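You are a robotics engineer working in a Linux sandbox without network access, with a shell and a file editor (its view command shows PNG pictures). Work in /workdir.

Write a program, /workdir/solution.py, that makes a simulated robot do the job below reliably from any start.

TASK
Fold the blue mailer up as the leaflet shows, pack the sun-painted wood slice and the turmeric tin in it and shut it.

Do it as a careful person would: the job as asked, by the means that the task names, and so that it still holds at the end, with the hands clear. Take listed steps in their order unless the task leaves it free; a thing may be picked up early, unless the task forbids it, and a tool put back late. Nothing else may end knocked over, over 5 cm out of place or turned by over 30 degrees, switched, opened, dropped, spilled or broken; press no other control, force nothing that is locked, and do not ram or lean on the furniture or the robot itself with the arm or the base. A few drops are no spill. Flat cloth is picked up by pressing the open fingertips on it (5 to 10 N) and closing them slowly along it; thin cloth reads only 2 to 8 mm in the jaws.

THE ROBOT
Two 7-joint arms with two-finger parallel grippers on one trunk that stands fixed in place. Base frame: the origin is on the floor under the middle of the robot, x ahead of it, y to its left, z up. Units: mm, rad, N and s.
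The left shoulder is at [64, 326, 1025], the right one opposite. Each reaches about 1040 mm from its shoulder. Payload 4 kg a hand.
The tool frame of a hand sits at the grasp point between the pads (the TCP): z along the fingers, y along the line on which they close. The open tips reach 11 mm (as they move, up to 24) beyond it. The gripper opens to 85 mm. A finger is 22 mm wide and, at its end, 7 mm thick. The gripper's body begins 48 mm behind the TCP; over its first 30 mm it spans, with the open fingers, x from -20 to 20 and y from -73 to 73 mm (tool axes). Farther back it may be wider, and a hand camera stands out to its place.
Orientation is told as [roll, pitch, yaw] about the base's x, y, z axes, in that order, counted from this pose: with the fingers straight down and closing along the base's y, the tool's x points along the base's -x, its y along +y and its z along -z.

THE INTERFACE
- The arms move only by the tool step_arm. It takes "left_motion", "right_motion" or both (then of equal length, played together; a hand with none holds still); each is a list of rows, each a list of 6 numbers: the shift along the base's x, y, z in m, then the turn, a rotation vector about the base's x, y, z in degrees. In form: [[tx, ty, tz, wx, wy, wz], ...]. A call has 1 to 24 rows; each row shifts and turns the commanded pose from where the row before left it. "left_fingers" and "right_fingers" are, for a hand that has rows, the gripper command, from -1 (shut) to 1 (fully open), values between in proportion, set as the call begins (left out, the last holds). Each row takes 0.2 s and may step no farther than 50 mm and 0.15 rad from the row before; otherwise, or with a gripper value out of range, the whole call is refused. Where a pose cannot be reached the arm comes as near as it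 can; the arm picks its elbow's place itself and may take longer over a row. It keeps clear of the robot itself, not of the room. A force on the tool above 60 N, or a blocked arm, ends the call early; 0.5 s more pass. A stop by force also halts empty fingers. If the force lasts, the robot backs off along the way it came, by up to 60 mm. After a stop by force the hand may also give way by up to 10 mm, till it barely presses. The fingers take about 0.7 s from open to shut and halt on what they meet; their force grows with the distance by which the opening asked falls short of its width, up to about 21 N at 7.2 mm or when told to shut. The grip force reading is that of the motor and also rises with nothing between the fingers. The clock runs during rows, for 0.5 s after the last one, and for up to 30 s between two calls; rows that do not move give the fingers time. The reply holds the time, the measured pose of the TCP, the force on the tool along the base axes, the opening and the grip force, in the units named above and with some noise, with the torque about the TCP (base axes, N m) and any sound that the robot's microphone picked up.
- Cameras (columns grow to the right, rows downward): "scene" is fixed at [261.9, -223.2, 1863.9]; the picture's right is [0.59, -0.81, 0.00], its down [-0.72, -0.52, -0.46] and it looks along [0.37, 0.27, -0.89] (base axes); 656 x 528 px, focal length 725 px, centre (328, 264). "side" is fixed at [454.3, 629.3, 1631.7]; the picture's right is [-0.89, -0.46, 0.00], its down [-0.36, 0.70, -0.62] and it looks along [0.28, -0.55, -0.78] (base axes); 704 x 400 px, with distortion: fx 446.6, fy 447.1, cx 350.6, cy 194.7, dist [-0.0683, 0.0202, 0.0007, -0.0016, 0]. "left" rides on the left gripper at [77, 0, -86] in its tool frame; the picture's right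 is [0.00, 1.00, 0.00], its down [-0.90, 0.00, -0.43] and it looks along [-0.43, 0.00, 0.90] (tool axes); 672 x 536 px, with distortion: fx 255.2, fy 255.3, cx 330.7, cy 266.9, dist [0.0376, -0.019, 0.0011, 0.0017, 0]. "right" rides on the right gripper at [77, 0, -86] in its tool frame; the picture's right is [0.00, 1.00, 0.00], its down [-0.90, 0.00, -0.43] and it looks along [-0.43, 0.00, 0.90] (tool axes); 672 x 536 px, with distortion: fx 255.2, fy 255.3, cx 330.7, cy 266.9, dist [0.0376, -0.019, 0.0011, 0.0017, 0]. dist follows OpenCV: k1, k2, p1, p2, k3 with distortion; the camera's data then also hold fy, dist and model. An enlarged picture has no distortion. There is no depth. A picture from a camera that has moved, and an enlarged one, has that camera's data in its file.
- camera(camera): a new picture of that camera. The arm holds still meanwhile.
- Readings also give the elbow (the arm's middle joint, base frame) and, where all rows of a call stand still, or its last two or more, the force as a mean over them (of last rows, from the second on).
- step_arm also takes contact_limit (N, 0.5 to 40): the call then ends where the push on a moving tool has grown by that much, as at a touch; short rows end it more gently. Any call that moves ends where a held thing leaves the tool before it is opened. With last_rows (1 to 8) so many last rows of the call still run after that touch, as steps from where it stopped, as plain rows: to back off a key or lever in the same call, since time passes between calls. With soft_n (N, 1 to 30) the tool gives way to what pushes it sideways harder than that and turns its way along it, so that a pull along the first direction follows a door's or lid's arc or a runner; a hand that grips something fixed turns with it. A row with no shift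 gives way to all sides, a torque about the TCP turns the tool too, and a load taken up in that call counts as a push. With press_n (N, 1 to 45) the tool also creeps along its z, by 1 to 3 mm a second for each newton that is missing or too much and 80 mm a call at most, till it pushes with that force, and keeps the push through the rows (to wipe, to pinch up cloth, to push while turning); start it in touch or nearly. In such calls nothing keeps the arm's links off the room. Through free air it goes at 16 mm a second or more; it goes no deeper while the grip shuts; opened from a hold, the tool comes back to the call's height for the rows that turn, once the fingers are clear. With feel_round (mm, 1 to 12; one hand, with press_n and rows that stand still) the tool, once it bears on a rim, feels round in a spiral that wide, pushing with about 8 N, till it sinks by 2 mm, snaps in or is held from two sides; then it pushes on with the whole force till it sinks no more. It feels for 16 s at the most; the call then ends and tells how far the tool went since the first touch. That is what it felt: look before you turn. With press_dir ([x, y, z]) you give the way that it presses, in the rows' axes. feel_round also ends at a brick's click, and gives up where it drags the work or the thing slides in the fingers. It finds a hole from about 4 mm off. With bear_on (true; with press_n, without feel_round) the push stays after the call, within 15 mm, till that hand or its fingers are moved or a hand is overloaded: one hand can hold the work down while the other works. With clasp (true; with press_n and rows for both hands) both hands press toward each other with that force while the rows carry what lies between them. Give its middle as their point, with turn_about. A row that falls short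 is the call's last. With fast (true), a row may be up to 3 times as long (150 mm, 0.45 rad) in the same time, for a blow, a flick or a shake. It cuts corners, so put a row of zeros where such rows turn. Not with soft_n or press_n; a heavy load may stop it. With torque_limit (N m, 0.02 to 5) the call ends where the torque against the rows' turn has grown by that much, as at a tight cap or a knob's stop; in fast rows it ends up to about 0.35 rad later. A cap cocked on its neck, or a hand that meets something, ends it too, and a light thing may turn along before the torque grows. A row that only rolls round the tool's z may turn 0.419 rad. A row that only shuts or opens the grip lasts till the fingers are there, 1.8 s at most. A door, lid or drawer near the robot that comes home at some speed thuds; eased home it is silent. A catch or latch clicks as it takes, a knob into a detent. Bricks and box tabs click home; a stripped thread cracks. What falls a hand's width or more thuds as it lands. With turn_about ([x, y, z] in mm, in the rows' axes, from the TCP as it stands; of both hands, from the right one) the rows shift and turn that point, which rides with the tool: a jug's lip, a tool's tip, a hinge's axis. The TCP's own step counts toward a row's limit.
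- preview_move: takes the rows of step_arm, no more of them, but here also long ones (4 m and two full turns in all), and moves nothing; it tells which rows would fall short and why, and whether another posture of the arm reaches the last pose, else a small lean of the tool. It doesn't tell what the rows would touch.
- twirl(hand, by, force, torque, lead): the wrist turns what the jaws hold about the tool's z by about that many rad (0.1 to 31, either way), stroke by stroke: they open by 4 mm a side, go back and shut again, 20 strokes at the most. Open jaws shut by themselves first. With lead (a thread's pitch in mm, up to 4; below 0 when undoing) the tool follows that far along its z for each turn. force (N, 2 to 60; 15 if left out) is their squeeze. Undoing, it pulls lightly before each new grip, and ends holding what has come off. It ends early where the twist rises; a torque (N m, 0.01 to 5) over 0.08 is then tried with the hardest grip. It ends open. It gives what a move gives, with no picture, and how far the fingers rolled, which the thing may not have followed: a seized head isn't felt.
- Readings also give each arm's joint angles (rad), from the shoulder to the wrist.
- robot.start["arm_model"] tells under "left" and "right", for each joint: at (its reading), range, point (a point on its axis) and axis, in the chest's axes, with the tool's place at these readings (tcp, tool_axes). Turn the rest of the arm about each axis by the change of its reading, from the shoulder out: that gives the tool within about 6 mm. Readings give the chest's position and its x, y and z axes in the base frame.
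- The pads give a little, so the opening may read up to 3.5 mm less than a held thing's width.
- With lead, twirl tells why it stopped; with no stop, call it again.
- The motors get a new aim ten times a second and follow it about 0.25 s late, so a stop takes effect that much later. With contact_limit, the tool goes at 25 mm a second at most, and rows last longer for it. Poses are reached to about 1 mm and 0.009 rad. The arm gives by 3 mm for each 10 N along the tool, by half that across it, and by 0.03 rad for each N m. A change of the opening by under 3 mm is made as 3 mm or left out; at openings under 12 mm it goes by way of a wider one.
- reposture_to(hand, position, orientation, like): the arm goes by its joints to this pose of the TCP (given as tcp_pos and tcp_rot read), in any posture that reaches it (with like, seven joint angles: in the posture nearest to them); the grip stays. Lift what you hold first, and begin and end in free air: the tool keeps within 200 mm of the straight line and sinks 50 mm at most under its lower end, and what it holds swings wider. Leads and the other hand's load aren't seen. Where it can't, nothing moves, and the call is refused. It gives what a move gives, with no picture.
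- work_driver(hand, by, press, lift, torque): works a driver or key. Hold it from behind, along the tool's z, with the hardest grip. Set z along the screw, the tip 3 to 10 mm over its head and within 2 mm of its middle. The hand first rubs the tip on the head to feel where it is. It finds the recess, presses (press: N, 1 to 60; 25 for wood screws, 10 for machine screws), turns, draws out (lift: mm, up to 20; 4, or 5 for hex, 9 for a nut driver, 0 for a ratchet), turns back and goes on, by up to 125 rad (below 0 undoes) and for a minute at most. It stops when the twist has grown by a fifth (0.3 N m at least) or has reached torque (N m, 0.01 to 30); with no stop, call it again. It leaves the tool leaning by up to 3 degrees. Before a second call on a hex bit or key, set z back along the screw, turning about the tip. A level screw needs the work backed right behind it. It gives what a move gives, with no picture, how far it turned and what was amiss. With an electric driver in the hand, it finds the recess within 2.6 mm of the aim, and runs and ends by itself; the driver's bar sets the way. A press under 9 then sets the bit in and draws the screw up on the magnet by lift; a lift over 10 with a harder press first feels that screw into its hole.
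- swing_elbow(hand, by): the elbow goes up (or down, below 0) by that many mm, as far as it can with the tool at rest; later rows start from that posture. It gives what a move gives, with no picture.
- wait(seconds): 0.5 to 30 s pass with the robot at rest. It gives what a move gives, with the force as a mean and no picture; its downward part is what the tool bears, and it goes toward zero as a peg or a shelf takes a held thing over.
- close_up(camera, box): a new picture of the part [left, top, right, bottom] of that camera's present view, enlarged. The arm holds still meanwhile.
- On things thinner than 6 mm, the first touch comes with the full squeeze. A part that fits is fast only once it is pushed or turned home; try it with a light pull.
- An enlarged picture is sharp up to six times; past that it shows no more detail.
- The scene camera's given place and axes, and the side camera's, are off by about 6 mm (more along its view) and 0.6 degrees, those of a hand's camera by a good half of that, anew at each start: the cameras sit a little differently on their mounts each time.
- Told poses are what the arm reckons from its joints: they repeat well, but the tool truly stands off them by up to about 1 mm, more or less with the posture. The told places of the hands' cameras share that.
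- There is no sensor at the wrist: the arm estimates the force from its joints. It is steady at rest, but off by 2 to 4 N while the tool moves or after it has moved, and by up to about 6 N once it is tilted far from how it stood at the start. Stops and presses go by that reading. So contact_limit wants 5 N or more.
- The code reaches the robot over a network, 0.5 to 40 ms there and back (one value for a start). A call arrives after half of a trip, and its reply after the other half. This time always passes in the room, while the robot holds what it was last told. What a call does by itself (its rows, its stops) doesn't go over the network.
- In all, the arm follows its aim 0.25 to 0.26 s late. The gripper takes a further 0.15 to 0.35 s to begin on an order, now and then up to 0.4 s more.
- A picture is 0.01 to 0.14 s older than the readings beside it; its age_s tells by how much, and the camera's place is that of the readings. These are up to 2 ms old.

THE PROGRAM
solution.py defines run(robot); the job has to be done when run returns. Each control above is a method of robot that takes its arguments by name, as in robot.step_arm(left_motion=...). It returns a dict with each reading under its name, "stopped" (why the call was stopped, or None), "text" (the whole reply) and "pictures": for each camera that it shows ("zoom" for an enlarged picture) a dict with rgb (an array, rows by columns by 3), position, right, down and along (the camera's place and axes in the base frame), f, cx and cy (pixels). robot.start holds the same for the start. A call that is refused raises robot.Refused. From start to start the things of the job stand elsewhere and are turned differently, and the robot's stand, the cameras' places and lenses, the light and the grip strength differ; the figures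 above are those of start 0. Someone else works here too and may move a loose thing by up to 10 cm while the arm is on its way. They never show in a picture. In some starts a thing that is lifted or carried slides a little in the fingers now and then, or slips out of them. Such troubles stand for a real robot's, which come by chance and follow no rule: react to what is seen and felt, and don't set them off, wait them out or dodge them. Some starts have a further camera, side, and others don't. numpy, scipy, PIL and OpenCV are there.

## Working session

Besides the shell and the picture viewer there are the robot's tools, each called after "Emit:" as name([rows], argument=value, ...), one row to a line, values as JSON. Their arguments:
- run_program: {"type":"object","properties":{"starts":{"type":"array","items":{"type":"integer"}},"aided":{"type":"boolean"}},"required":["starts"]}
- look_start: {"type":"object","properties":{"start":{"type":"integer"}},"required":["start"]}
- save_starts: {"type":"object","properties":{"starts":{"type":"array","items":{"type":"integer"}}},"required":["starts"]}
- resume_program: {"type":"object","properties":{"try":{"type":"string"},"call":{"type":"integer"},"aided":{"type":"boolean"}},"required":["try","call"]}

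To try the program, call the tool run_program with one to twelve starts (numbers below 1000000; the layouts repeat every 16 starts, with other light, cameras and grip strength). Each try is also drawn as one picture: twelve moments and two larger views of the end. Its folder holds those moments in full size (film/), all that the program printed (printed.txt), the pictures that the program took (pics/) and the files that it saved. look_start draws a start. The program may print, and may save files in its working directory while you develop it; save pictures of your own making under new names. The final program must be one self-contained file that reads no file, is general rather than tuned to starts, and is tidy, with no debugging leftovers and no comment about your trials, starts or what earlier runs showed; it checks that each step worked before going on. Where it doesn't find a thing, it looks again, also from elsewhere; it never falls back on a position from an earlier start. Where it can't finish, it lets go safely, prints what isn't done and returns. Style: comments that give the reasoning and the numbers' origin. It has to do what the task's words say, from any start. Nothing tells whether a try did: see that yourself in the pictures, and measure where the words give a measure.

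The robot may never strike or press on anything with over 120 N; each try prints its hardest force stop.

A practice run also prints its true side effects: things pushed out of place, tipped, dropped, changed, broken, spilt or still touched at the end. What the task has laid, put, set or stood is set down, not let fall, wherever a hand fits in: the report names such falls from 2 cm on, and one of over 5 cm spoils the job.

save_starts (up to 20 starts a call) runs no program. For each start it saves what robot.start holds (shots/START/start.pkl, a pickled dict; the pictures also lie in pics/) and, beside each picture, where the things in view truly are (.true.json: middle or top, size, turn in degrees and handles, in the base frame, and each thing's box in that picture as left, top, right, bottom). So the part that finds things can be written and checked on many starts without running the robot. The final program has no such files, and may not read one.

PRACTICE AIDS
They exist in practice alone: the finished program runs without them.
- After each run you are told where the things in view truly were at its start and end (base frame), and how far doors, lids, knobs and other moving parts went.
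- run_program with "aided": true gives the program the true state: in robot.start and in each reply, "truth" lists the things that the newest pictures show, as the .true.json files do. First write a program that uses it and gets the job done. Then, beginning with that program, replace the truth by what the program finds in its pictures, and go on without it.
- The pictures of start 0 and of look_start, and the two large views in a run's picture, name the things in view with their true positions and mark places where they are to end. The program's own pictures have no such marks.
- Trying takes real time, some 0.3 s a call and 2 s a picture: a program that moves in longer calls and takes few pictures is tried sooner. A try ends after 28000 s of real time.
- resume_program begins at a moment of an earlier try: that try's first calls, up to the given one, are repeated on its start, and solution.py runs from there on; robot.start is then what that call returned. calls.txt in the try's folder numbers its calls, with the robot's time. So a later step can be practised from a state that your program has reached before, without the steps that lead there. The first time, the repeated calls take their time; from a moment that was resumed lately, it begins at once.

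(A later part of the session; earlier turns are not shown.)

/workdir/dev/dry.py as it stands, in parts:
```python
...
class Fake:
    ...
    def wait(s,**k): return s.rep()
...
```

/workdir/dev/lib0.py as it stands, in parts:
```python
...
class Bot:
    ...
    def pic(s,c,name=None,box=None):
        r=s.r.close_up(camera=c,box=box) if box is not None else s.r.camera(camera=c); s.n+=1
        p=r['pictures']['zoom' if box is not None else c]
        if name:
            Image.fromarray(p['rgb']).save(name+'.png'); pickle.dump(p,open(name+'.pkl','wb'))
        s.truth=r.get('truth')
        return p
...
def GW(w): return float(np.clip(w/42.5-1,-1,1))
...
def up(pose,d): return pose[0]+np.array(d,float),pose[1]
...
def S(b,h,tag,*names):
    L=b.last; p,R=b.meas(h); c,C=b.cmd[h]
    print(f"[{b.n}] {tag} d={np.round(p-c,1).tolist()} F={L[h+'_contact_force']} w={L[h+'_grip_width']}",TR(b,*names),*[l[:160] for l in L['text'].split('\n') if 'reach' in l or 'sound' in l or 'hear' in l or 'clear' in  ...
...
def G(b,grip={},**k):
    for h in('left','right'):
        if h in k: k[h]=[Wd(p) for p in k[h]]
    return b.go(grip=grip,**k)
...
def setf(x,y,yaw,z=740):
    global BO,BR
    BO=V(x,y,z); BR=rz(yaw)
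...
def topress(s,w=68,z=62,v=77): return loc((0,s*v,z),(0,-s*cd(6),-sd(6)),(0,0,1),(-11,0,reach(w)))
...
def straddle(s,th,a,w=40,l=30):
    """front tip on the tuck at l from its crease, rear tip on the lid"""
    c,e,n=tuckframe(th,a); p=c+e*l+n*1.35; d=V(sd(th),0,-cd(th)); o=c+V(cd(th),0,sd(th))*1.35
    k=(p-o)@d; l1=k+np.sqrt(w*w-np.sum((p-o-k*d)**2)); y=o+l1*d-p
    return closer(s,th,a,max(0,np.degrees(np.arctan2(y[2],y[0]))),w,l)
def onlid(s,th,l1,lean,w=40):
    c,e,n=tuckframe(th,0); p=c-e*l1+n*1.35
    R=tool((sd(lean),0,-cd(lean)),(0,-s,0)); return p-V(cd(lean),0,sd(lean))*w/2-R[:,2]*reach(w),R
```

View /workdir/pics/m.png

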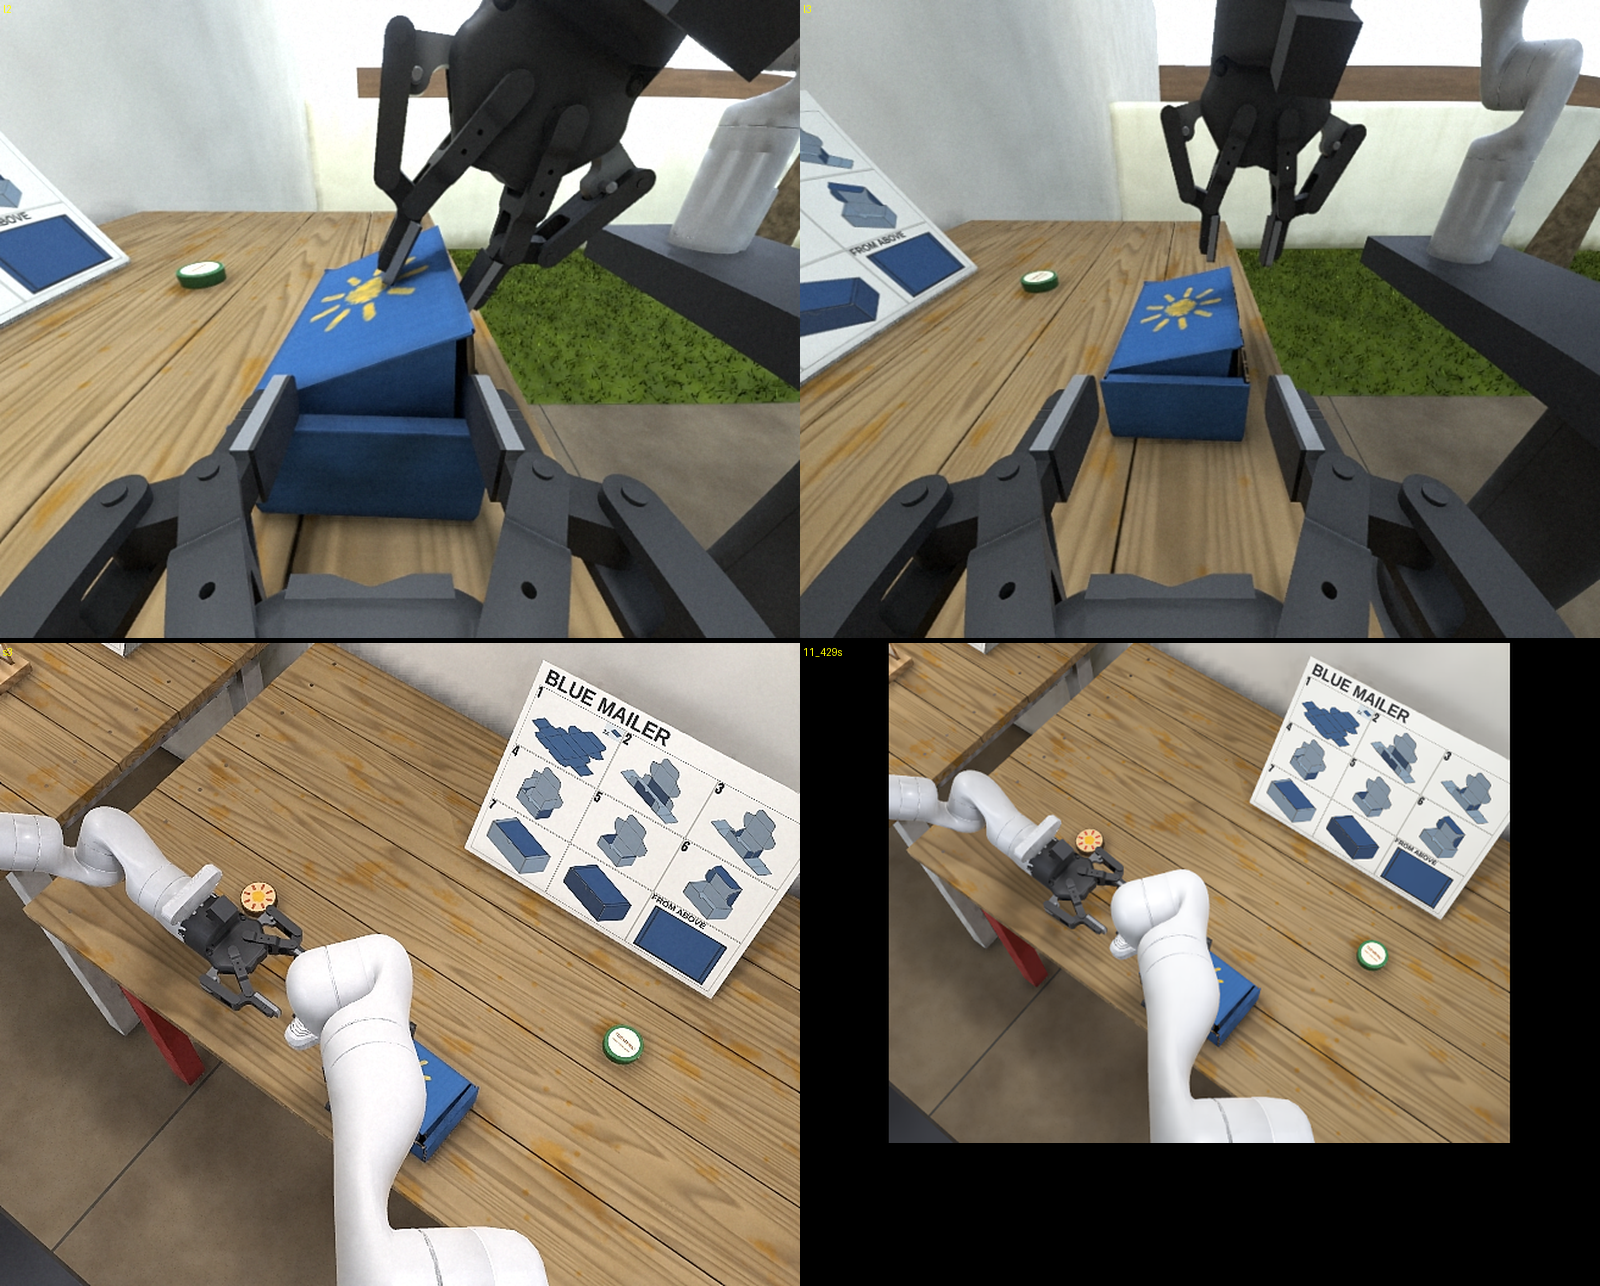

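```bash
cd /workdir; cat > dev/e9.py <<'E'
def run(robot):
    b=Bot(robot); setf(584,5,-3); T=('tuck flap','lid'); H=topress(1,v=79)
    G(b,left=[up(H,(0,60,40)),up(H,(0,0,12))],grip={'left':GW(68)}); S(b,'left','over',*T); G(b,left=[H,up(H,(0,0,-10))],step=4,hold=1); S(b,'left','pressing',*T)
    C=lambda *a,**k: straddle(-1,*a,**k)
    G(b,right=[up(C(0,60),(0,-60,60)),up(C(0,60),(0,0,20))],grip={'right':GW(40)})
    for k in [[(10,68),(30,72),(43,88)],[(50,110),(54,115)],[(60,114)],[(66,111)]]:
        G(b,right=[C(*q) for q in k],step=6,hold=1); S(b,'right',k[-1],*T)
    G(b,right=[onlid(-1,70,28,12)],step=4,hold=1); S(b,'right',70,*T)
    G(b,left=[up(H,(0,0,6)),up(H,(0,40,20))],step=6)
    for k in [(80,24,5),(90,24,5)]:
        G(b,right=[onlid(-1,*k)],step=4,hold=1); S(b,'right',k,*T)
    G(b,right=[up(onlid(-1,90,24,5),(0,0,-5))],step=4,hold=1); S(b,'right','firm',*T)
    G(b,right=[up(onlid(-1,90,24,5),(0,0,60))],step=6,hold=1); S(b,'right','up',*T)
    b.last=robot.wait(seconds=20); S(b,'right','end',*T); b.pic('left','l3'); b.pic('right','r3')
E
cat dev/lib0.py dev/e9.py > solution.py
```

```text
(no output)
```

Emit:
resume_program(try="030_start0", call=198, aided=true)

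```text
start 0: the program ran to its end; ended at 441 s after 16 calls; force stops 0; side effects: none; picture: runs/033_start0/film.png
truly, at the start (base frame, mm): blue mailer middle [622.0, 9.0, 741.0], turned -89.0 degrees; sun-painted wood slice middle [696.0, 347.0, 748.0], turned -61.0 degrees; blue mailer inside top [626.0, 9.0, 743.0], turned -89.0 degrees; turmeric tin middle [814.0, -197.0, 748.0], turned -102.0 degrees; blue mailer left inner wall middle [619.0, 186.0, 741.0], turned to -0.0 degrees (shut 90.0, open 0.0); blue mailer left front ear middle [541.0, 110.0, 741.0], turned to -0.0 degrees (shut 90.0, open 0.0); blue mailer left wall top middle [620.0, 154.0, 741.0], turned to -0.0 degrees (shut 90.0, open 0.0); blue mailer left outer wall middle [620.0, 122.0, 741.0], turned to -0.0 degrees (shut 90.0, open 0.0); blue mailer front wall middle [541.0, 7.0, 741.0], turned to 0.0 degrees (shut 90.0, open 0.0); blue mailer left back ear middle [700.0, 112.0, 741.0], turned to 0.0 degrees (shut 90.0, open 0.0)
truly, at the end (base frame, mm): blue mailer middle [578.0, 7.0, 741.0], turned -92.0 degrees; sun-painted wood slice middle [696.0, 347.0, 748.0], turned -61.0 degrees; turmeric tin middle [814.0, -197.0, 748.0], turned -102.0 degrees; blue mailer left wall top middle [581.0, 87.0, 800.0], turned to 93.8 degrees (shut 90.0, open 0.0); blue mailer left outer wall middle [581.0, 91.0, 771.0], turned to 89.5 degrees (shut 90.0, open 0.0); blue mailer left lid wing middle [582.0, 79.0, 777.0], turned to 90.4 degrees (shut 90.0, open 0.0); blue mailer left inner wall middle [581.0, 83.0, 771.0], turned to 85.5 degrees (shut 90.0, open 0.0); blue mailer left front ear middle [552.0, 88.0, 770.0], turned to 89.4 degrees (shut 90.0,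 open 0.0); blue mailer lid middle [578.0, 7.0, 798.0], turned to 91.5 degrees (shut 90.0, open 0.0); blue mailer front wall middle [526.0, 9.0, 771.0], turned to 89.3 degrees (shut 90.0, open 0.0); blue mailer tuck flap middle [529.0, 9.0, 770.0], turned to 88.0 degrees (shut 90.0, open 0.0); blue mailer right wall top middle [575.0, -73.0, 801.0], turned to 87.7 degrees (shut 90.0, open 0.0); blue mailer right lid wing middle [576.0, -65.0, 777.0], turned to 89.9 degrees (shut 90.0, open 0.0); blue mailer right inner wall middle [575.0, -69.0, 772.0], turned to 91.6 degrees (shut 90.0, open 0.0); blue mailer back wall middle [629.0, 5.0, 771.0], turned to 91.2 degrees (shut 90.0, open 0.0); blue mailer right outer wall middle [574.0, -76.0, 771.0], turned to 89.5 degrees (shut 90.0, open 0.0)
truly, parts that move: blue mailer left inner wall turns from 90 (shut) to 0 (open) degrees: -0 at the start, -0 to 87.1 on the way, 85.5 at the end; blue mailer left front ear turns from 90 (shut) to 0 (open) degrees: -0 at the start, -0 to 90 on the way, 89.4 at the end; blue mailer left wall top turns from 90 (shut) to 0 (open) degrees: -0 at the start, -0 to 93.8 on the way, 93.8 at the end; blue mailer left outer wall turns from 90 (shut) to 0 (open) degrees: -0 at the start, -0 to 90.4 on the way, 89.5 at the end; blue mailer front wall turns from 90 (shut) to 0 (open) degrees: 0 at the start, 0 to 89.9 on the way, 89.3 at the end; blue mailer left back ear turns from 90 (shut) to 0 (open) degrees: 0 at the start, 0 to 90 on the way, 89.5 at the end; blue mailer left lid wing turns from 90 (shut) to 0 (open) degrees: 90.6 at the start, 90.4 to 90.6 on the way, 90.4 at the end; blue mailer tuck flap turns from 90 (shut) to 0 (open) degrees: 56.6 at the start, 56.6 to 113.1 on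 the way, 88 at the end
[1] over d=[0.5, -0.4, -0.6] F=[3.7, 4.5, 0.2] w=68.0 tuck flap=56.6 lid=-1.2 box=[583.0, 6.0, 741.0],-3.0,0
[2] pressing d=[-0.1, -1.1, 8.4] F=[2.3, 1.5, 15.1] w=68.3 tuck flap=56.6 lid=-1.2 box=[584.0, 6.0, 741.0],-3.0,0
[4] (43, 88) d=[-1.2, -0.9, 2.3] F=[-1.0, 1.0, 2.3] w=41.3 tuck flap=88.7 lid=39.3 box=[584.0, 6.0, 741.0],-3.0,0
[5] (54, 115) d=[-2.0, -0.8, 1.5] F=[-3.5, 1.4, 1.1] w=41.3 tuck flap=111.0 lid=52.5 box=[584.0, 6.0, 741.0],-3.0,0
[6] (60, 114) d=[-0.2, -1.0, 1.9] F=[-2.7, 2.2, 0.7] w=40.8 tuck flap=113.1 lid=57.3 box=[584.0, 6.0, 741.0],-3.0,0
[7] (66, 111) d=[-0.8, -1.4, 1.1] F=[-2.4, 1.0, -0.8] w=41.3 tuck flap=111.2 lid=62.7 box=[584.0, 6.0, 741.0],-3.0,0
[8] 70 d=[2.6, -1.8, 3.3] F=[2.1, 0.3, 1.1] w=40.8 tuck flap=104.9 lid=63.7 box=[583.0, 6.0, 741.0],-3.0,0
[10] (80, 24, 5) d=[0.0, -1.2, 1.4] F=[0.5, 1.0, 1.9] w=40.0 tuck flap=100.5 lid=76.2 box=[578.0, 7.0, 741.0],-2.0,0
[11] (90, 24, 5) d=[0.1, -1.0, 0.6] F=[-0.5, 0.2, 0.0] w=40.0 tuck flap=91.0 lid=88.6 box=[578.0, 7.0, 741.0],-2.0,0
[12] firm d=[0.6, -1.2, 2.2] F=[-1.2, 0.1, 1.6] w=40.0 tuck flap=88.0 lid=91.5 box=[578.0, 7.0, 741.0],-2.0,0
[13] up d=[-0.4, -0.1, -0.5] F=[0.9, 0.3, -1.1] w=39.7 tuck flap=88.0 lid=91.5 box=[578.0, 7.0, 741.0],-2.0,0
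[13] end d=[-0.4, -0.1, -0.2] F=[0.7, 0.4, -1.4] w=39.7 tuck flap=88.0 lid=91.5 box=[578.0, 7.0, 741.0],-2.0,0
```

```bash
cd /workdir
for r in 017 020; do echo "#### $r"; sed -n '/^def run/,$p' runs/${r}_start0/solution.py; done; for e in e1 e4 e5 e7; do echo "#### $e"; cat dev/$e.py; done
```

```text
#### 017
def run(robot):
    global BO,BR
    b=Bot(robot); X=(-1,0,0); dn=(sd(15),0,-cd(15)); o=(11,0,24); FW='front wall'
    repost(b,'right',*at((58,-170,120),dn,X,o)); repost(b,'left',*at((58,170,120),dn,X,o))
    def two(u,z,F=(0,0,0)): return dict(left=[lean('left',at((u,170,z),dn,X,o),F)],right=[lean('right',at((u,-170,z),dn,X,o),F)])
    b.go(**two(58,8),grip={'left':-1,'right':-1},hold=2)
    b.go(**two(58,0,(0,0,-3)),step=4)
    b.go(**two(48-53,0,(-2,0,-3)),step=6,hold=1); S(b,'left','pulled')
    b.go(**two(5,100)); S(b,'left','up'); setbox(b)
    P=lambda a: front(-1,a,45,33,0); w=50
    G(b,left=[press(1,0,45,90),press(1,0,45,10)],right=[up(ramp(-1,0,w),(-28,0,70)),up(ramp(-1,0,w),(-28,0,-3))],grip={'right':GW(w),'left':GW(68)},hold=1); jst(b,'right')
    G(b,left=[press(1,0,45,2),leanb('left',press(1,0,45,2),(0,0,-18))],step=4,hold=1); S(b,'left','hold')
    G(b,right=[up(ramp(-1,0,w),(0,0,-3))],step=8)
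    G(b,right=[ramp(-1,a,w) for a in arange(0,48,4)],hold=1); S(b,'right','ramp',FW)
    b.pic('left','l0')
    G(b,right=[P(48)],grip={'right':-1},step=5,hold=2); S(b,'right','shut',FW)
    G(b,left=[press(1,0,45,12)],step=5); G(b,left=[press(1,0,200,150)]); S(b,'right','free',FW)
    b.pic('left','l1'); a0=48
    for a in (90,105,120):
        G(b,right=[P(x) for x in arange(a0,a,4)],hold=1); S(b,'right',a,FW); a0=a
    G(b,right=[P(x) for x in arange(120,90,4)],hold=1); S(b,'right',90,FW)
    G(b,right=[P(90)],grip={'right':GW(25)},hold=3); S(b,'right','open',FW)
    b.pic('left','l2')
    G(b,right=[P(90)],grip={'right':-1},hold=3); S(b,'right','shut',FW)
    G(b,right=[tilt(P(90),t) for t in arange(0,45,4)],hold=1); S(b,'right','tilted',FW,'back wall')
    B=lambda a,t: tilt(back(1,a),t)
    G(b,left=[backoff(B(0,45),75)],grip={'left':GW(35)},hold=1); jst(b,'left')
    b.pic('left','l3')
    G(b,left=[B(0,45)],step=12,hold=1); S(b,'left','in',FW,'back wall','left back ear')
    b.pic('left','l4')
#### 020
def run(robot):
    global BO,BR
    b=Bot(robot); FW='front wall'; setbox(b)
    P=lambda a: front(-1,a,45,38,52); w=58
    G(b,left=[press(1,0,45,90),press(1,0,45,10)],right=[up(P(70),(0,0,60)),up(ramp(-1,0,w),(-28,0,25)),up(ramp(-1,0,w),(-28,0,-3))],grip={'right':GW(w),'left':GW(68)},hold=1); jst(b,'right')
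    G(b,left=[press(1,0,45,2),leanb('left',press(1,0,45,2),(0,0,-20))],step=4,hold=1); S(b,'left','hold')
    G(b,right=[up(ramp(-1,0,w),(0,0,-3))],step=8)
    G(b,right=[ramp(-1,a,w) for a in arange(0,48,4)],hold=1); S(b,'right','ramp',FW)
    G(b,right=[P(48)],grip={'right':-1},step=6,hold=2); S(b,'right','shut',FW)
    G(b,left=[press(1,0,45,12)],step=5); G(b,left=[press(1,0,150,120),up(presser(1,-1,138),(0,60,90))],grip={'left':-1}); S(b,'right','free',FW)
    G(b,right=[P(x) for x in arange(48,138,4)],hold=1); S(b,'right',138,FW)
    G(b,left=[up(presser(1,-1,138),(0,0,10))]); G(b,left=[presser(1,-1,138),presser(1,-1,141)],step=3,hold=1); S(b,'left','touch',FW)
    G(b,right=[P(138)],grip={'right':GW(13)},hold=4); S(b,'left','opened',FW)
    G(b,right=[up(P(138),V(-cd(138),0,sd(138))*20+V(0,-50,0)),up(P(120),(0,-90,50))],step=15); S(b,'left','alone',FW)
    G(b,left=[presser(1,-1,a) for a in arange(141,159,3)],hold=1); S(b,'left','pressed',FW)
    goto(b,'left',presser(1,-1,159)); S(b,'left','pressed',FW)
    G(b,left=[presser(1,-1,a) for a in arange(159,135,4)],hold=0); S(b,'left','back',FW)
    G(b,left=[up(presser(1,-1,135),(0,0,45))],step=10,hold=1); S(b,'left','off',FW)
    G(b,left=[press(1,0,200,150)]); setbox(b); a=angs(b)[FW]
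    G(b,right=[up(P(a),(0,0,45))],grip={'right':GW(40)}); G(b,right=[P(a)],step=10); G(b,right=[P(a)],grip={'right':-1},hold=3); S(b,'right','shut',FW)
    G(b,right=[up(P(80),(0,0,4))],step=4); setf(570,0,15)
    G(b,right=[up(P(80),(0,0,4)),P(80)],step=10,turn=.06,hold=1); S(b,'right','carried',FW)
    for a0,a in ((80,55),(55,35)):
        G(b,right=[P(x) for x in arange(a0,a,4)],hold=1); S(b,'right',a,FW,'back wall')
    B=lambda a,t: tilt(back(1,a,76,38,55),t)
    G(b,left=[backoff(B(0,38),80)],grip={'left':GW(35)},hold=1); S(b,'left','near',FW,'back wall','lid'); jst(b,'left')
    b.pic('left','l3')
#### e1
NOMINAL=[(570,7,1),(570,0,20)]
def run(robot):
    global BO,BR
    b=Bot(robot); FW='front wall'; BW='back wall'; setf(563,7,1)
    P=lambda a: front(-1,a,45,38,52); E=lambda a:edgepress(1,a)
    G(b,left=[up(E(138),(0,0,10))]); G(b,left=[E(138),E(141)],step=3,hold=1); S(b,'left','touch',FW)
    G(b,right=[P(138)],grip={'right':GW(13)},hold=4); S(b,'left','opened',FW)
    G(b,right=[up(P(138),V(-cd(138),0,sd(138))*20+V(0,-50,0)),up(P(120),(0,-90,50))],step=15); S(b,'left','alone',FW)
    G(b,left=[E(a) for a in arange(141,156,3)],hold=1); S(b,'left','pressed',FW)
    goto(b,'left',E(156),n=3); S(b,'left','pressed',FW,'left front ear')
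    G(b,left=[E(140),E(125),up(E(110),(-10,0,25))],step=20,hold=1); S(b,'left','off',FW,'left front ear'); sync(b,'left')
    G(b,left=[press(1,0,260,170)]); setbox(b); a=angs(b)[FW]
    G(b,right=[up(P(a),(0,0,45))],grip={'right':GW(40)}); G(b,right=[P(a)],step=10); G(b,right=[P(a)],grip={'right':-1},hold=3); S(b,'right','shut',FW)
    G(b,right=[P(70),up(P(55),(0,0,6))],step=8); setf(585,0,20)
    G(b,right=[up(P(55),(0,0,6)),up(P(35),(0,0,25))],step=10,turn=.06,hold=1); S(b,'right','lifted',FW,BW)
    T=angs(b)['blue mailer']; T=T[2] if type(T) is tuple else 24
    B=lambda a,t,h=0: up(tilt(back(1,a,76,38,55),t),(0,0,h))
    G(b,left=[backoff(B(0,T,25),75)],grip={'left':GW(40)},hold=1); S(b,'left','near',FW,BW,'lid'); jst(b,'left')
    G(b,left=[B(0,T,25)],step=15,hold=1); S(b,'left','in',FW,BW,'left back ear')
    G(b,left=[B(0,T,25)],grip={'left':-1},hold=3); S(b,'left','shut',FW,BW,'left back ear')
    Q=up(P(35),(0,0,25))
    G(b,right=[Q],grip={'right':GW(50)},hold=3); S(b,'left','alone',FW,BW)
    G(b,right=[up(Q,(-40,0,30)),up(P(70),(0,-170,130))],step=20); S(b,'left','alone',FW,BW)
    G(b,left=[B(0,30,4)],step=8,turn=.06,hold=1); S(b,'left','down',FW,BW)
    G(b,left=[B((30-t)*1.7,t,t/10) for t in arange(30,0,2.5)],hold=1); S(b,'left','flat',FW,BW)
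    K=lambda a,**k:lidpress(-1,a,**k)
    G(b,left=[B(a,0) for a in arange(51,138,4)],hold=1); S(b,'left',138,FW,BW,'left front ear','lid')
    G(b,right=[up(K(138),(20,-150,120)),up(K(138),(20,0,60)),up(K(138),(5,0,8))],grip={'right':-1}); G(b,right=[K(138),K(141)],step=3,hold=1); S(b,'right','touch',BW,'lid')
    G(b,left=[B(138,0)],grip={'left':GW(13)},hold=4); S(b,'right','opened',BW,'lid')
    G(b,left=[backoff(B(138,0),60)],step=15); S(b,'right','alone',BW,'lid')
    H=press(1,0,180,2.7)
    G(b,left=[up(B(120,0),(0,100,50)),up(H,(0,10,50))]); G(b,left=[up(H,(0,0,10))],grip={'left':GW(68)}); G(b,left=[H,leanb('left',H,(0,0,-15))],step=5,hold=1); S(b,'left','held',BW,'lid')
    for a in (146,151,157):
        G(b,right=[K(a)],step=4,hold=1); goto(b,'right',K(a),n=2); S(b,'right',a,BW,'lid',FW,'right back ear')
    b.pic('scene','s0')
    G(b,right=[K(140),K(125,t=45,v0=30,d=60),K(110,t=65,d=50,v0=50),K(90,t=65,d=45,v0=60),up(K(90,t=65,d=45,v0=60),(6,-10,0)),up(K(90,t=35,d=45,v0=60),(6,-110,30))],step=20,hold=1); S(b,'right','off',BW,'lid',FW,'right back ear')
    G(b,left=[up(H,(0,0,30)),up(H,(0,40,120))]);S(b,'right','off',BW,'lid',FW,'right back ear')
    b.pic('left','l2'); b.pic('scene','s1')
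#### e4
def run(robot):
    b=Bot(robot); FW='front wall'; BW='back wall'; setf(576,-1,19)
    P=lambda a: front(-1,a,45,38,52)
    G(b,right=[up(P(74),(0,-60,110)),up(P(74),(0,0,45))],grip={'right':GW(40)}); G(b,right=[P(74)],step=10); G(b,right=[P(74)],grip={'right':-1},hold=3)
    G(b,right=[P(90)],step=8); setf(580,0,0); G(b,right=[P(90)],step=8,turn=.06,hold=1); S(b,'right','placed',FW,BW); setbox(b)
    G(b,left=[up(earpose(1,-1,-32,-120,34,z=80,phi=30),(0,0,0))])
    ear(b,1,-1); ear(b,1,1); setf(580,0,0)
    roll(b,1,P(90))
    b.pic('right','r1'); b.pic('left','l1')
#### e5
def run(robot):
    b=Bot(robot); setf(580,0,0); s=-1; h='right'; N=[h+' outer wall',h+' wall top',h+' inner wall']
    R=lambda *a,**k: rollpose(s,*a,**k)
    G(b,**{h:[R(84.5,20,90,28,-1)]},grip={h:GW(28)},step=6,hold=2); S(b,h,28,*N)
    G(b,**{h:[R(84.5,12,90,28,-1)]},step=6,hold=1); S(b,h,28,*N)
    G(b,**{h:[R(84.5,12,90,18,-1)]},grip={h:-1},step=6,hold=4); S(b,h,'shut',*N)
    w=b.last[h+'_grip_width']
    G(b,**{h:[R(84.5,12,85,w,-1)]},turn=.03,hold=1); S(b,h,85,*N); w=b.last[h+'_grip_width']
    G(b,**{h:[R(84.5,12,80,w,-1)]},turn=.03,hold=1); S(b,h,80,*N); w=b.last[h+'_grip_width']
    G(b,**{h:[R(84.5,12,90,w,-1)]},turn=.05,hold=1); S(b,h,90,*N)
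    G(b,**{h:[R(79.5,14,90,26)]},grip={h:GW(26)},hold=3); S(b,h,'open',*N)
    seat(b,-1)
    G(b,right=[up(rollpose(-1,78,90,90),(0,-100,50))]); letgo(b,1,HOLD(1)); home(b,"right"); home(b,"left")
    b.pic('right','r1'); b.pic('left','l1'); b.pic('scene','s1')
#### e7
def run(robot):
    b=Bot(robot); setf(579.5,0,0); T=('tuck flap','lid')
    hold(b,-1)
    P=lambda a:tuckpinch(1,a)
    b.go(left=[(V(600,300,1000),tool((0,-1,-.6),(1,0,0)))],grip={'left':GW(34)})
    G(b,left=[backoff(P(0),110)]); jst(b,'left'); G(b,left=[P(0)],step=15); G(b,left=[P(0)],grip={'left':-1},hold=3); S(b,'left','pinched',*T)
    G(b,left=[P(a) for a in arange(0,115,7)],hold=1); S(b,'left','115',*T)
    G(b,left=[P(a) for a in arange(115,57,7)],hold=1); S(b,'left','57',*T)
    G(b,left=[P(57)],grip={'left':GW(24)},hold=3); G(b,left=[backoff(P(57),70)],step=15); S(b,'left','rest',*T)
    G(b,left=[up(P(57),(0,140,0))]); wing(b,1)
    home(b,'left'); letgo(b,-1,HOLD(-1)); hold(b,1); wing(b,-1); letgo(b,1,HOLD(1)); home(b,'right')
    b.pic('right','r1'); b.pic('scene','s1')
    H=topress(1)
    G(b,left=[up(H,(0,60,40)),up(H,(0,0,12))],grip={'left':GW(68)}); G(b,left=[H,leanb('left',H,(0,0,-18))],step=4,hold=1); S(b,'left','pressing',*T)
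    C=lambda *a,**k: closer(-1,*a,**k)
    G(b,right=[up(C(0,60,0),(0,-60,60)),up(C(0,60,0),(0,0,20))],grip={'right':GW(50)})
    for k in [(10,68,0),(30,72,3),(45,85,10),(55,105,16),(57,110,17),(66,105,17)]:
        G(b,right=[C(*k)],step=6,hold=1); S(b,'right',k,*T,'left lid wing','right lid wing')
    b.pic('left','l2')
    G(b,right=[loc((-15,0,z),(0,0,-1),(0,1,0),(0,0,24)) for z in(120,)],step=10,hold=1); S(b,'right','off',*T)
    G(b,right=[loc((-30,0,z),(0,0,-1),(0,1,0),(0,0,24)) for z in(120,)],grip={'right':-1},hold=2)
    G(b,right=[loc((-30,0,z),(0,0,-1),(0,1,0),(0,0,24)) for z in(62,)],step=6,hold=1); S(b,'right','down',*T)
    G(b,right=[loc((-30,0,z),(0,0,-1),(0,1,0),(0,0,24)) for z in(120,)],step=6,hold=1); S(b,'right','up',*T)
    G(b,left=[up(H,(0,0,12)),up(H,(0,80,60))]); b.pic('left','l3'); b.pic('scene','s3')
```

```bash
cd /workdir; cut -c1-210 runs/017_start0/printed.txt | head -20; echo; cut -c1-200 runs/020_start0/printed.txt | head -14; echo; cut -c1-200 runs/022_start0/printed.txt; ls shots shots/1 shots/1/pics
```

```text
repost right [ 0.26  0.77 -0.07  1.28  0.16  0.85  2.76] None
repost left [ 0.24  0.75 -0.05  1.32  0.16  0.83  2.76] None
[5] pulled d=[0.0, -0.6, 1.5] F=[4.1, 0.9, 1.9] w=0.0  box=[565.0, 7.0, 742.0],1.0,0
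[6] up d=[-0.4, -0.2, 0.7] F=[1.1, 0.5, -0.7] w=0.0  box=[563.0, 7.0, 742.0],1.0,0
[7]  t=32.4 q=[1.33, 0.92, 0.44, 2.23, -0.75, -0.43, 1.24] d=0.7 0.3
[8] hold d=[1.6, -3.1, 9.5] F=[1.9, 0.0, 13.5] w=69.9  box=[563.0, 7.0, 741.0],1.0,0
[10] ramp d=[-2.1, -1.3, 0.2] F=[-5.5, -2.2, -3.8] w=50.8 front wall=44.5 box=[564.0, 7.0, 741.0],1.0,0
[12] shut d=[1.7, -0.7, 0.6] F=[0.8, 1.3, -1.2] w=2.7 front wall=47.2 box=[566.0, 9.0, 741.0],2.0,0
STOP stopped in row 5 (left hand): the held thing left the tool; the comman
[14] free d=[-0.2, -0.6, 1.3] F=[-1.9, 0.8, -0.6] w=2.7 front wall=46.8 box=[564.0, 8.0, 742.0],2.0,0
[16] 90 d=[-0.2, -0.6, 2.1] F=[0.2, 2.1, 1.1] w=2.7 front wall=89.0 box=[563.0, 8.0, 742.0],1.0,0
[17] 105 d=[-0.3, 0.1, 2.1] F=[-0.8, 0.4, 3.8] w=2.7 front wall=104.5 box=[562.0, 9.0, 741.0],1.0,0
[18] 120 d=[0.0, -0.3, 2.1] F=[1.4, 2.3, 3.3] w=2.7 front wall=119.3 box=[562.0, 8.0, 741.0],1.0,0
[19] 90 d=[-0.5, -0.2, 1.9] F=[-0.1, 1.6, 3.3] w=2.7 front wall=89.9 box=[562.0, 9.0, 741.0],1.0,0
[20] open d=[-0.5, -0.4, 0.9] F=[-0.2, 0.4, -1.1] w=24.8 front wall=64.7 box=[575.0, 9.0, 742.0],3.0,0
[22] shut d=[1.2, -0.1, 4.0] F=[0.3, 1.0, 4.2] w=2.7 front wall=89.3 box=[565.0, 7.0, 741.0],1.0,0
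[23] tilted d=[0.4, -0.1, 2.9] F=[-1.9, 0.4, 2.7] w=2.7 front wall=44.3 back wall=-0.0 box=[566.0, 7.0, 742.0],1.0,0
[24]  t=62.5 q=[-0.26, 1.33, -0.19, 0.85, -0.9, 1.7, 1.42] d=0.5 0.2
[26] in d=[0.3, 1.1, 0.0] F=[1.6, 3.3, 0.6] w=34.8 front wall=44.2 back wall=-0.0 left back ear=0.8 box=[565.0, 7.0, 742.0],1.0,0

[1]  t=33.1 q=[-0.73, 1.8, -1.11, 2.32, -0.11, -0.63, 2.82] d=0.8 0.3
[2] hold d=[3.9, -2.1, 10.3] F=[0.9, 0.5, 17.2] w=70.5  box=[563.0, 7.0, 741.0],1.0,0
[4] ramp d=[-1.8, 0.6, -0.4] F=[-7.5, -1.6, -2.9] w=58.9 front wall=44.8 box=[564.0, 7.0, 741.0],1.0,0
[5] shut d=[2.5, 2.1, 0.0] F=[-0.6, 4.2, -0.6] w=3.2 front wall=47.1 box=[565.0, 8.0, 741.0],2.0,0
(held thing left)
[8] free d=[0.7, 0.6, 0.5] F=[-4.1, -0.1, 0.5] w=3.2 front wall=46.5 box=[564.0, 7.0, 742.0],2.0,0
[9] 138 d=[0.7, 1.0, 1.2] F=[-1.1, 0.4, 1.6] w=3.2 front wall=137.0 box=[564.0, 5.0, 742.0],1.0,0
[11] touch d=[-1.2, -0.1, -0.6] F=[0.1, 1.6, 4.7] w=0.0 front wall=137.4 box=[564.0, 5.0, 741.0],1.0,0
[12] opened d=[-1.3, -0.3, 0.0] F=[-1.0, -0.3, 4.6] w=0.0 front wall=135.0 box=[566.0, 5.0, 741.0],1.0,0
[13] alone d=[-1.2, -0.1, -0.1] F=[-0.9, 0.2, 4.6] w=0.0 front wall=134.6 box=[566.0, 5.0, 741.0],0.0,0
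[14] pressed d=[-1.4, 0.0, 4.6] F=[-4.1, 2.1, 9.6] w=0.0 front wall=139.4 box=[576.0, 5.0, 741.0],-2.0,0
[16] pressed d=[0.0, 0.4, 9.3] F=[-5.5, 4.3, 18.4] w=0.0 front wall=145.1 box=[576.0, 4.0, 741.0],-2.0,0
[17] back d=[-0.5, 0.2, -0.6] F=[3.0, 1.0, -0.8] w=0.0 front wall=88.9 box=[595.0, 3.0, 741.0],-3.0,0
[18] off d=[-1.2, -0.2, -0.4] F=[0.8, 1.4, -1.9] w=0.0 front wall=83.5 box=[598.0, 4.0, 742.0],-4.0,0

[2] touch d=[-0.6, -0.4, 0.8] F=[0.3, 1.5, 5.5] w=0.0 front wall=137.7 box=[564.0, 5.0, 741.0],1.0,0
[3] opened d=[-0.6, -0.4, 0.8] F=[0.2, 1.6, 5.8] w=0.0 front wall=137.5 box=[564.0, 5.0, 741.0],1.0,0
[4] alone d=[-0.1, -0.5, 1.0] F=[1.2, 1.9, 4.0] w=0.0 front wall=137.2 box=[564.0, 5.0, 741.0],0.0,0
[5] pressed d=[2.1, -1.8, 8.4] F=[-2.7, 1.0, 12.4] w=0.0 front wall=143.4 box=[569.0, 5.0, 741.0],0.0,0
[8] pressed d=[10.5, -4.3, 18.0] F=[8.8, -2.9, 22.7] w=0.0 front wall=151.3 left front ear=-34.8 box=[564.0, 6.0, 741.0],-1.0,0
[9] off d=[-0.8, -0.6, 0.2] F=[1.0, 1.6, -0.6] w=0.0 front wall=87.7 left front ear=-14.1 box=[560.0, 7.0, 742.0],-1.0,0
[13] shut d=[-0.7, 0.8, -0.9] F=[-1.7, 0.9, -1.9] w=2.7 front wall=87.9 box=[559.0, 7.0, 742.0],-1.0,0
[15] lifted d=[-0.0, 0.8, -1.5] F=[-3.5, 1.5, -3.1] w=3.2 front wall=50.8 back wall=-0.1 box=[582.0, 0.0, 779.0],20.0,15
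[16] near d=[-0.5, 1.3, -0.4] F=[0.8, 1.1, 0.1] w=40.0 front wall=50.8 back wall=None lid=0.0 box=[582.0, 0.0, 779.0],20.0,15
[16]  t=84.4 q=[-0.29, 1.61, -0.27, 0.47, -0.94, 1.85, 0.79] d=1.4 0.3
[17] in d=[-0.5, 0.5, -0.3] F=[1.1, 1.4, -0.5] w=40.0 front wall=50.8 back wall=-0.1 left back ear=1.0 box=[582.0, 0.0, 779.0],20.0,15
[18] shut d=[-0.5, 0.6, -0.4] F=[1.2, 1.2, -0.5] w=3.2 front wall=50.9 back wall=-0.5 left back ear=-0.3 box=[582.0, 0.0, 779.0],20.0,16
[19] alone d=[-0.5, 0.5, -0.4] F=[1.2, 1.3, -0.5] w=3.2 front wall=69.6 back wall=-0.8 box=[582.0, 0.0, 779.0],20.0,16
[20] alone d=[-0.2, 0.6, -0.5] F=[0.9, 1.4, -0.4] w=3.2 front wall=None back wall=-0.8 box=[582.0, 0.0, 779.0],20.0,16
[21] down d=[-0.5, 0.9, -0.8] F=[2.1, 1.9, -1.6] w=3.2 front wall=71.1 back wall=0.0 box=[577.0, -2.0, 771.0],21.0,30
[22] flat d=[-1.0, 0.3, -0.6] F=[1.2, 0.7, 3.8] w=3.2 front wall=74.3 back wall=49.5 box=[582.0, 0.0, 742.0],20.0,1
[23] 138 d=[-0.0, 1.2, 1.5] F=[4.7, 3.8, 4.6] w=3.2 front wall=74.3 back wall=136.0 left front ear=-10.1 lid=-0.0 box=[582.0, 1.0, 742.0],19.0,1
[25] touch d=[1.9, 1.2, 0.4] F=[1.5, 1.4, 0.3] w=0.0 back wall=136.5 lid=1.6 box=[581.0, 0.0, 742.0],19.0,0
[26] opened d=[0.5, 1.3, -0.0] F=[-0.1, 1.2, 0.9] w=0.0 back wall=136.6 lid=1.7 box=[579.0, 0.0, 741.0],19.0,0
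[27] alone d=[0.6, 1.3, -0.2] F=[-0.3, 1.0, 1.0] w=0.0 back wall=136.7 lid=1.7 box=[579.0, 0.0, 741.0],19.0,0
[30] held d=[2.4, -0.4, 7.0] F=[2.6, 0.9, 15.4] w=69.9 back wall=136.0 lid=1.7 box=[578.0, -1.0, 741.0],19.0,0
[33] 146 d=[1.2, 3.0, 1.3] F=[1.7, 4.0, 1.9] w=0.0 back wall=141.0 lid=2.7 front wall=74.3 right back ear=-9.7 box=[577.0, -1.0, 741.0],19.0,0
[36] 151 d=[2.2, 3.2, 5.2] F=[1.4, 3.1, 7.2] w=0.0 back wall=145.2 lid=4.0 front wall=74.3 right back ear=-18.8 box=[577.0, -1.0, 741.0],19.0,0
[39] 157 d=[3.3, 4.2, 10.8] F=[0.2, 2.8, 16.0] w=0.0 back wall=150.4 lid=5.6 front wall=74.2 right back ear=-32.7 box=[577.0, -1.0, 741.0],19.0,0
[41] off d=[1.0, 0.8, -0.9] F=[-1.5, -0.4, -0.9] w=0.0 back wall=None lid=None front wall=None right back ear=-9.1 box=[577.0, -1.0, 742.0],19.0,0
(held thing left)
[43] off d=[1.2, 1.1, -1.1] F=[-0.5, -0.3, -1.6] w=0.0 back wall=None lid=None front wall=None right back ear=-9.1 box=[576.0, -1.0, 742.0],19.0,0
shots:
0
1
10
11
12
13
14
15
2
3
4
5
6
7
8
9

shots/1:
pics
start.pkl

shots/1/pics:
000_left.json
000_left.png
000_left.true.json
000_right.json
000_right.png
000_right.true.json
000_scene.json
000_scene.png
000_scene.true.json
000_side.json
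000_side.png
000_side.true.json
```

```bash
cd /workdir; python3 - <<'E'
from PIL import Image, ImageDraw
import json,os
W=Image.new('RGB',(4*492,4*396))
for i in range(16):
    im=Image.open(f'shots/{i}/pics/000_scene.png').convert('RGB').resize((492,396),Image.LANCZOS); ImageDraw.Draw(im).text((3,3),str(i),fill=(255,255,0))
    W.paste(im,(i%4*492,i//4*396))
    T={}
    for f in os.listdir(f'shots/{i}/pics'):
        if f.endswith('true.json'):
            t=json.load(open(f'shots/{i}/pics/'+f))
            for x in (t if isinstance(t,list) else t.get('things',t)): T[x['name']]=x
    c=json.load(open(f'shots/{i}/pics/000_scene.json'))
    print(i,[(n[:6],T[n].get('centre'),T[n].get('yaw')) for n in T if n in('blue mailer','turmeric tin','sun-painted wood slice')],c['position'],os.path.exists(f'shots/{i}/pics/000_side.png'))
W.save('pics/m.png')
E
```

```text
0 [('blue m', [622.0, 9.0, 741.0], -89.0), ('sun-pa', [696.0, 347.0, 748.0], -61.0), ('turmer', [814.0, -197.0, 748.0], -102.0)] [261.9, -223.2, 1863.9] True
1 [('blue m', [599.0, -21.0, 741.0], -91.0), ('sun-pa', [730.0, 212.0, 748.0], -62.0), ('turmer', [608.0, -297.0, 748.0], -71.0)] [394.0, 27.1, 1856.3] True
2 [('blue m', [624.0, 69.0, 741.0], -104.0), ('sun-pa', [629.0, 323.0, 748.0], -99.0), ('turmer', [761.0, -300.0, 748.0], -72.0)] [444.8, -205.9, 1889.6] True
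3 [('blue m', [617.0, 39.0, 741.0], -100.0), ('sun-pa', [810.0, 303.0, 748.0], -110.0), ('turmer', [574.0, -313.0, 748.0], -120.0)] [410.0, 383.6, 1883.2] True
4 [('blue m', [602.0, -7.0, 741.0], -82.0), ('sun-pa', [652.0, 319.0, 748.0], -125.0), ('turmer', [637.0, -331.0, 748.0], -109.0)] [403.4, -211.9, 1723.4] True
5 [('blue m', [616.0, 17.0, 741.0], -106.0), ('sun-pa', [725.0, 302.0, 748.0], -87.0), ('turmer', [691.0, -283.0, 748.0], -71.0)] [785.5, -203.0, 2050.7] True
6 [('blue m', [621.0, -43.0, 741.0], -122.0), ('sun-pa', [729.0, 349.0, 748.0], -64.0), ('turmer', [686.0, -303.0, 748.0], -109.0)] [542.6, -21.7, 1755.2] True
7 [('blue m', [625.0, -59.0, 741.0], -59.0), ('sun-pa', [594.0, 312.0, 748.0], -82.0), ('turmer', [730.0, -310.0, 748.0], -91.0)] [591.0, 44.4, 1812.7] True
8 [('blue m', [614.0, -28.0, 741.0], -95.0), ('sun-pa', [663.0, 227.0, 748.0], -118.0), ('turmer', [732.0, -265.0, 748.0], -103.0)] [223.9, -139.7, 2178.3] True
9 [('blue m', [626.0, 8.0, 741.0], -55.0), ('sun-pa', [612.0, 261.0, 748.0], -117.0), ('turmer', [776.0, -300.0, 748.0], -114.0)] [415.5, -241.8, 1897.8] True
10 [('blue m', [598.0, 32.0, 741.0], -85.0), ('sun-pa', [765.0, 315.0, 748.0], -95.0), ('turmer', [587.0, -247.0, 748.0], -102.0)] [339.0, -213.5, 2063.0] True
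11 [('blue m', [611.0, -18.0, 741.0], -104.0), ('sun-pa', [755.0, 260.0, 748.0], -55.0), ('turmer', [724.0, -308.0, 748.0], -100.0)] [541.0, -163.6, 1716.4] True
12 [('blue m', [623.0, -54.0, 741.0], -74.0), ('sun-pa', [811.0, 327.0, 748.0], -65.0), ('turmer', [633.0, -342.0, 748.0], -106.0)] [417.7, 247.9, 1901.6] True
13 [('blue m', [603.0, 36.0, 741.0], -85.0), ('sun-pa', [614.0, 322.0, 748.0], -69.0), ('turmer', [686.0, -259.0, 748.0], -106.0)] [492.4, 33.0, 1758.7] True
14 [('blue m', [610.0, -5.0, 741.0], -86.0), ('sun-pa', [742.0, 230.0, 748.0], -127.0), ('turmer', [707.0, -315.0, 748.0], -54.0)] [353.0, -82.5, 1681.6] True
15 [('blue m', [633.0, -19.0, 741.0], -83.0), ('sun-pa', [713.0, 345.0, 748.0], -82.0), ('turmer', [657.0, -342.0, 748.0], -128.0)] [496.1, 97.6, 1786.0] True
```

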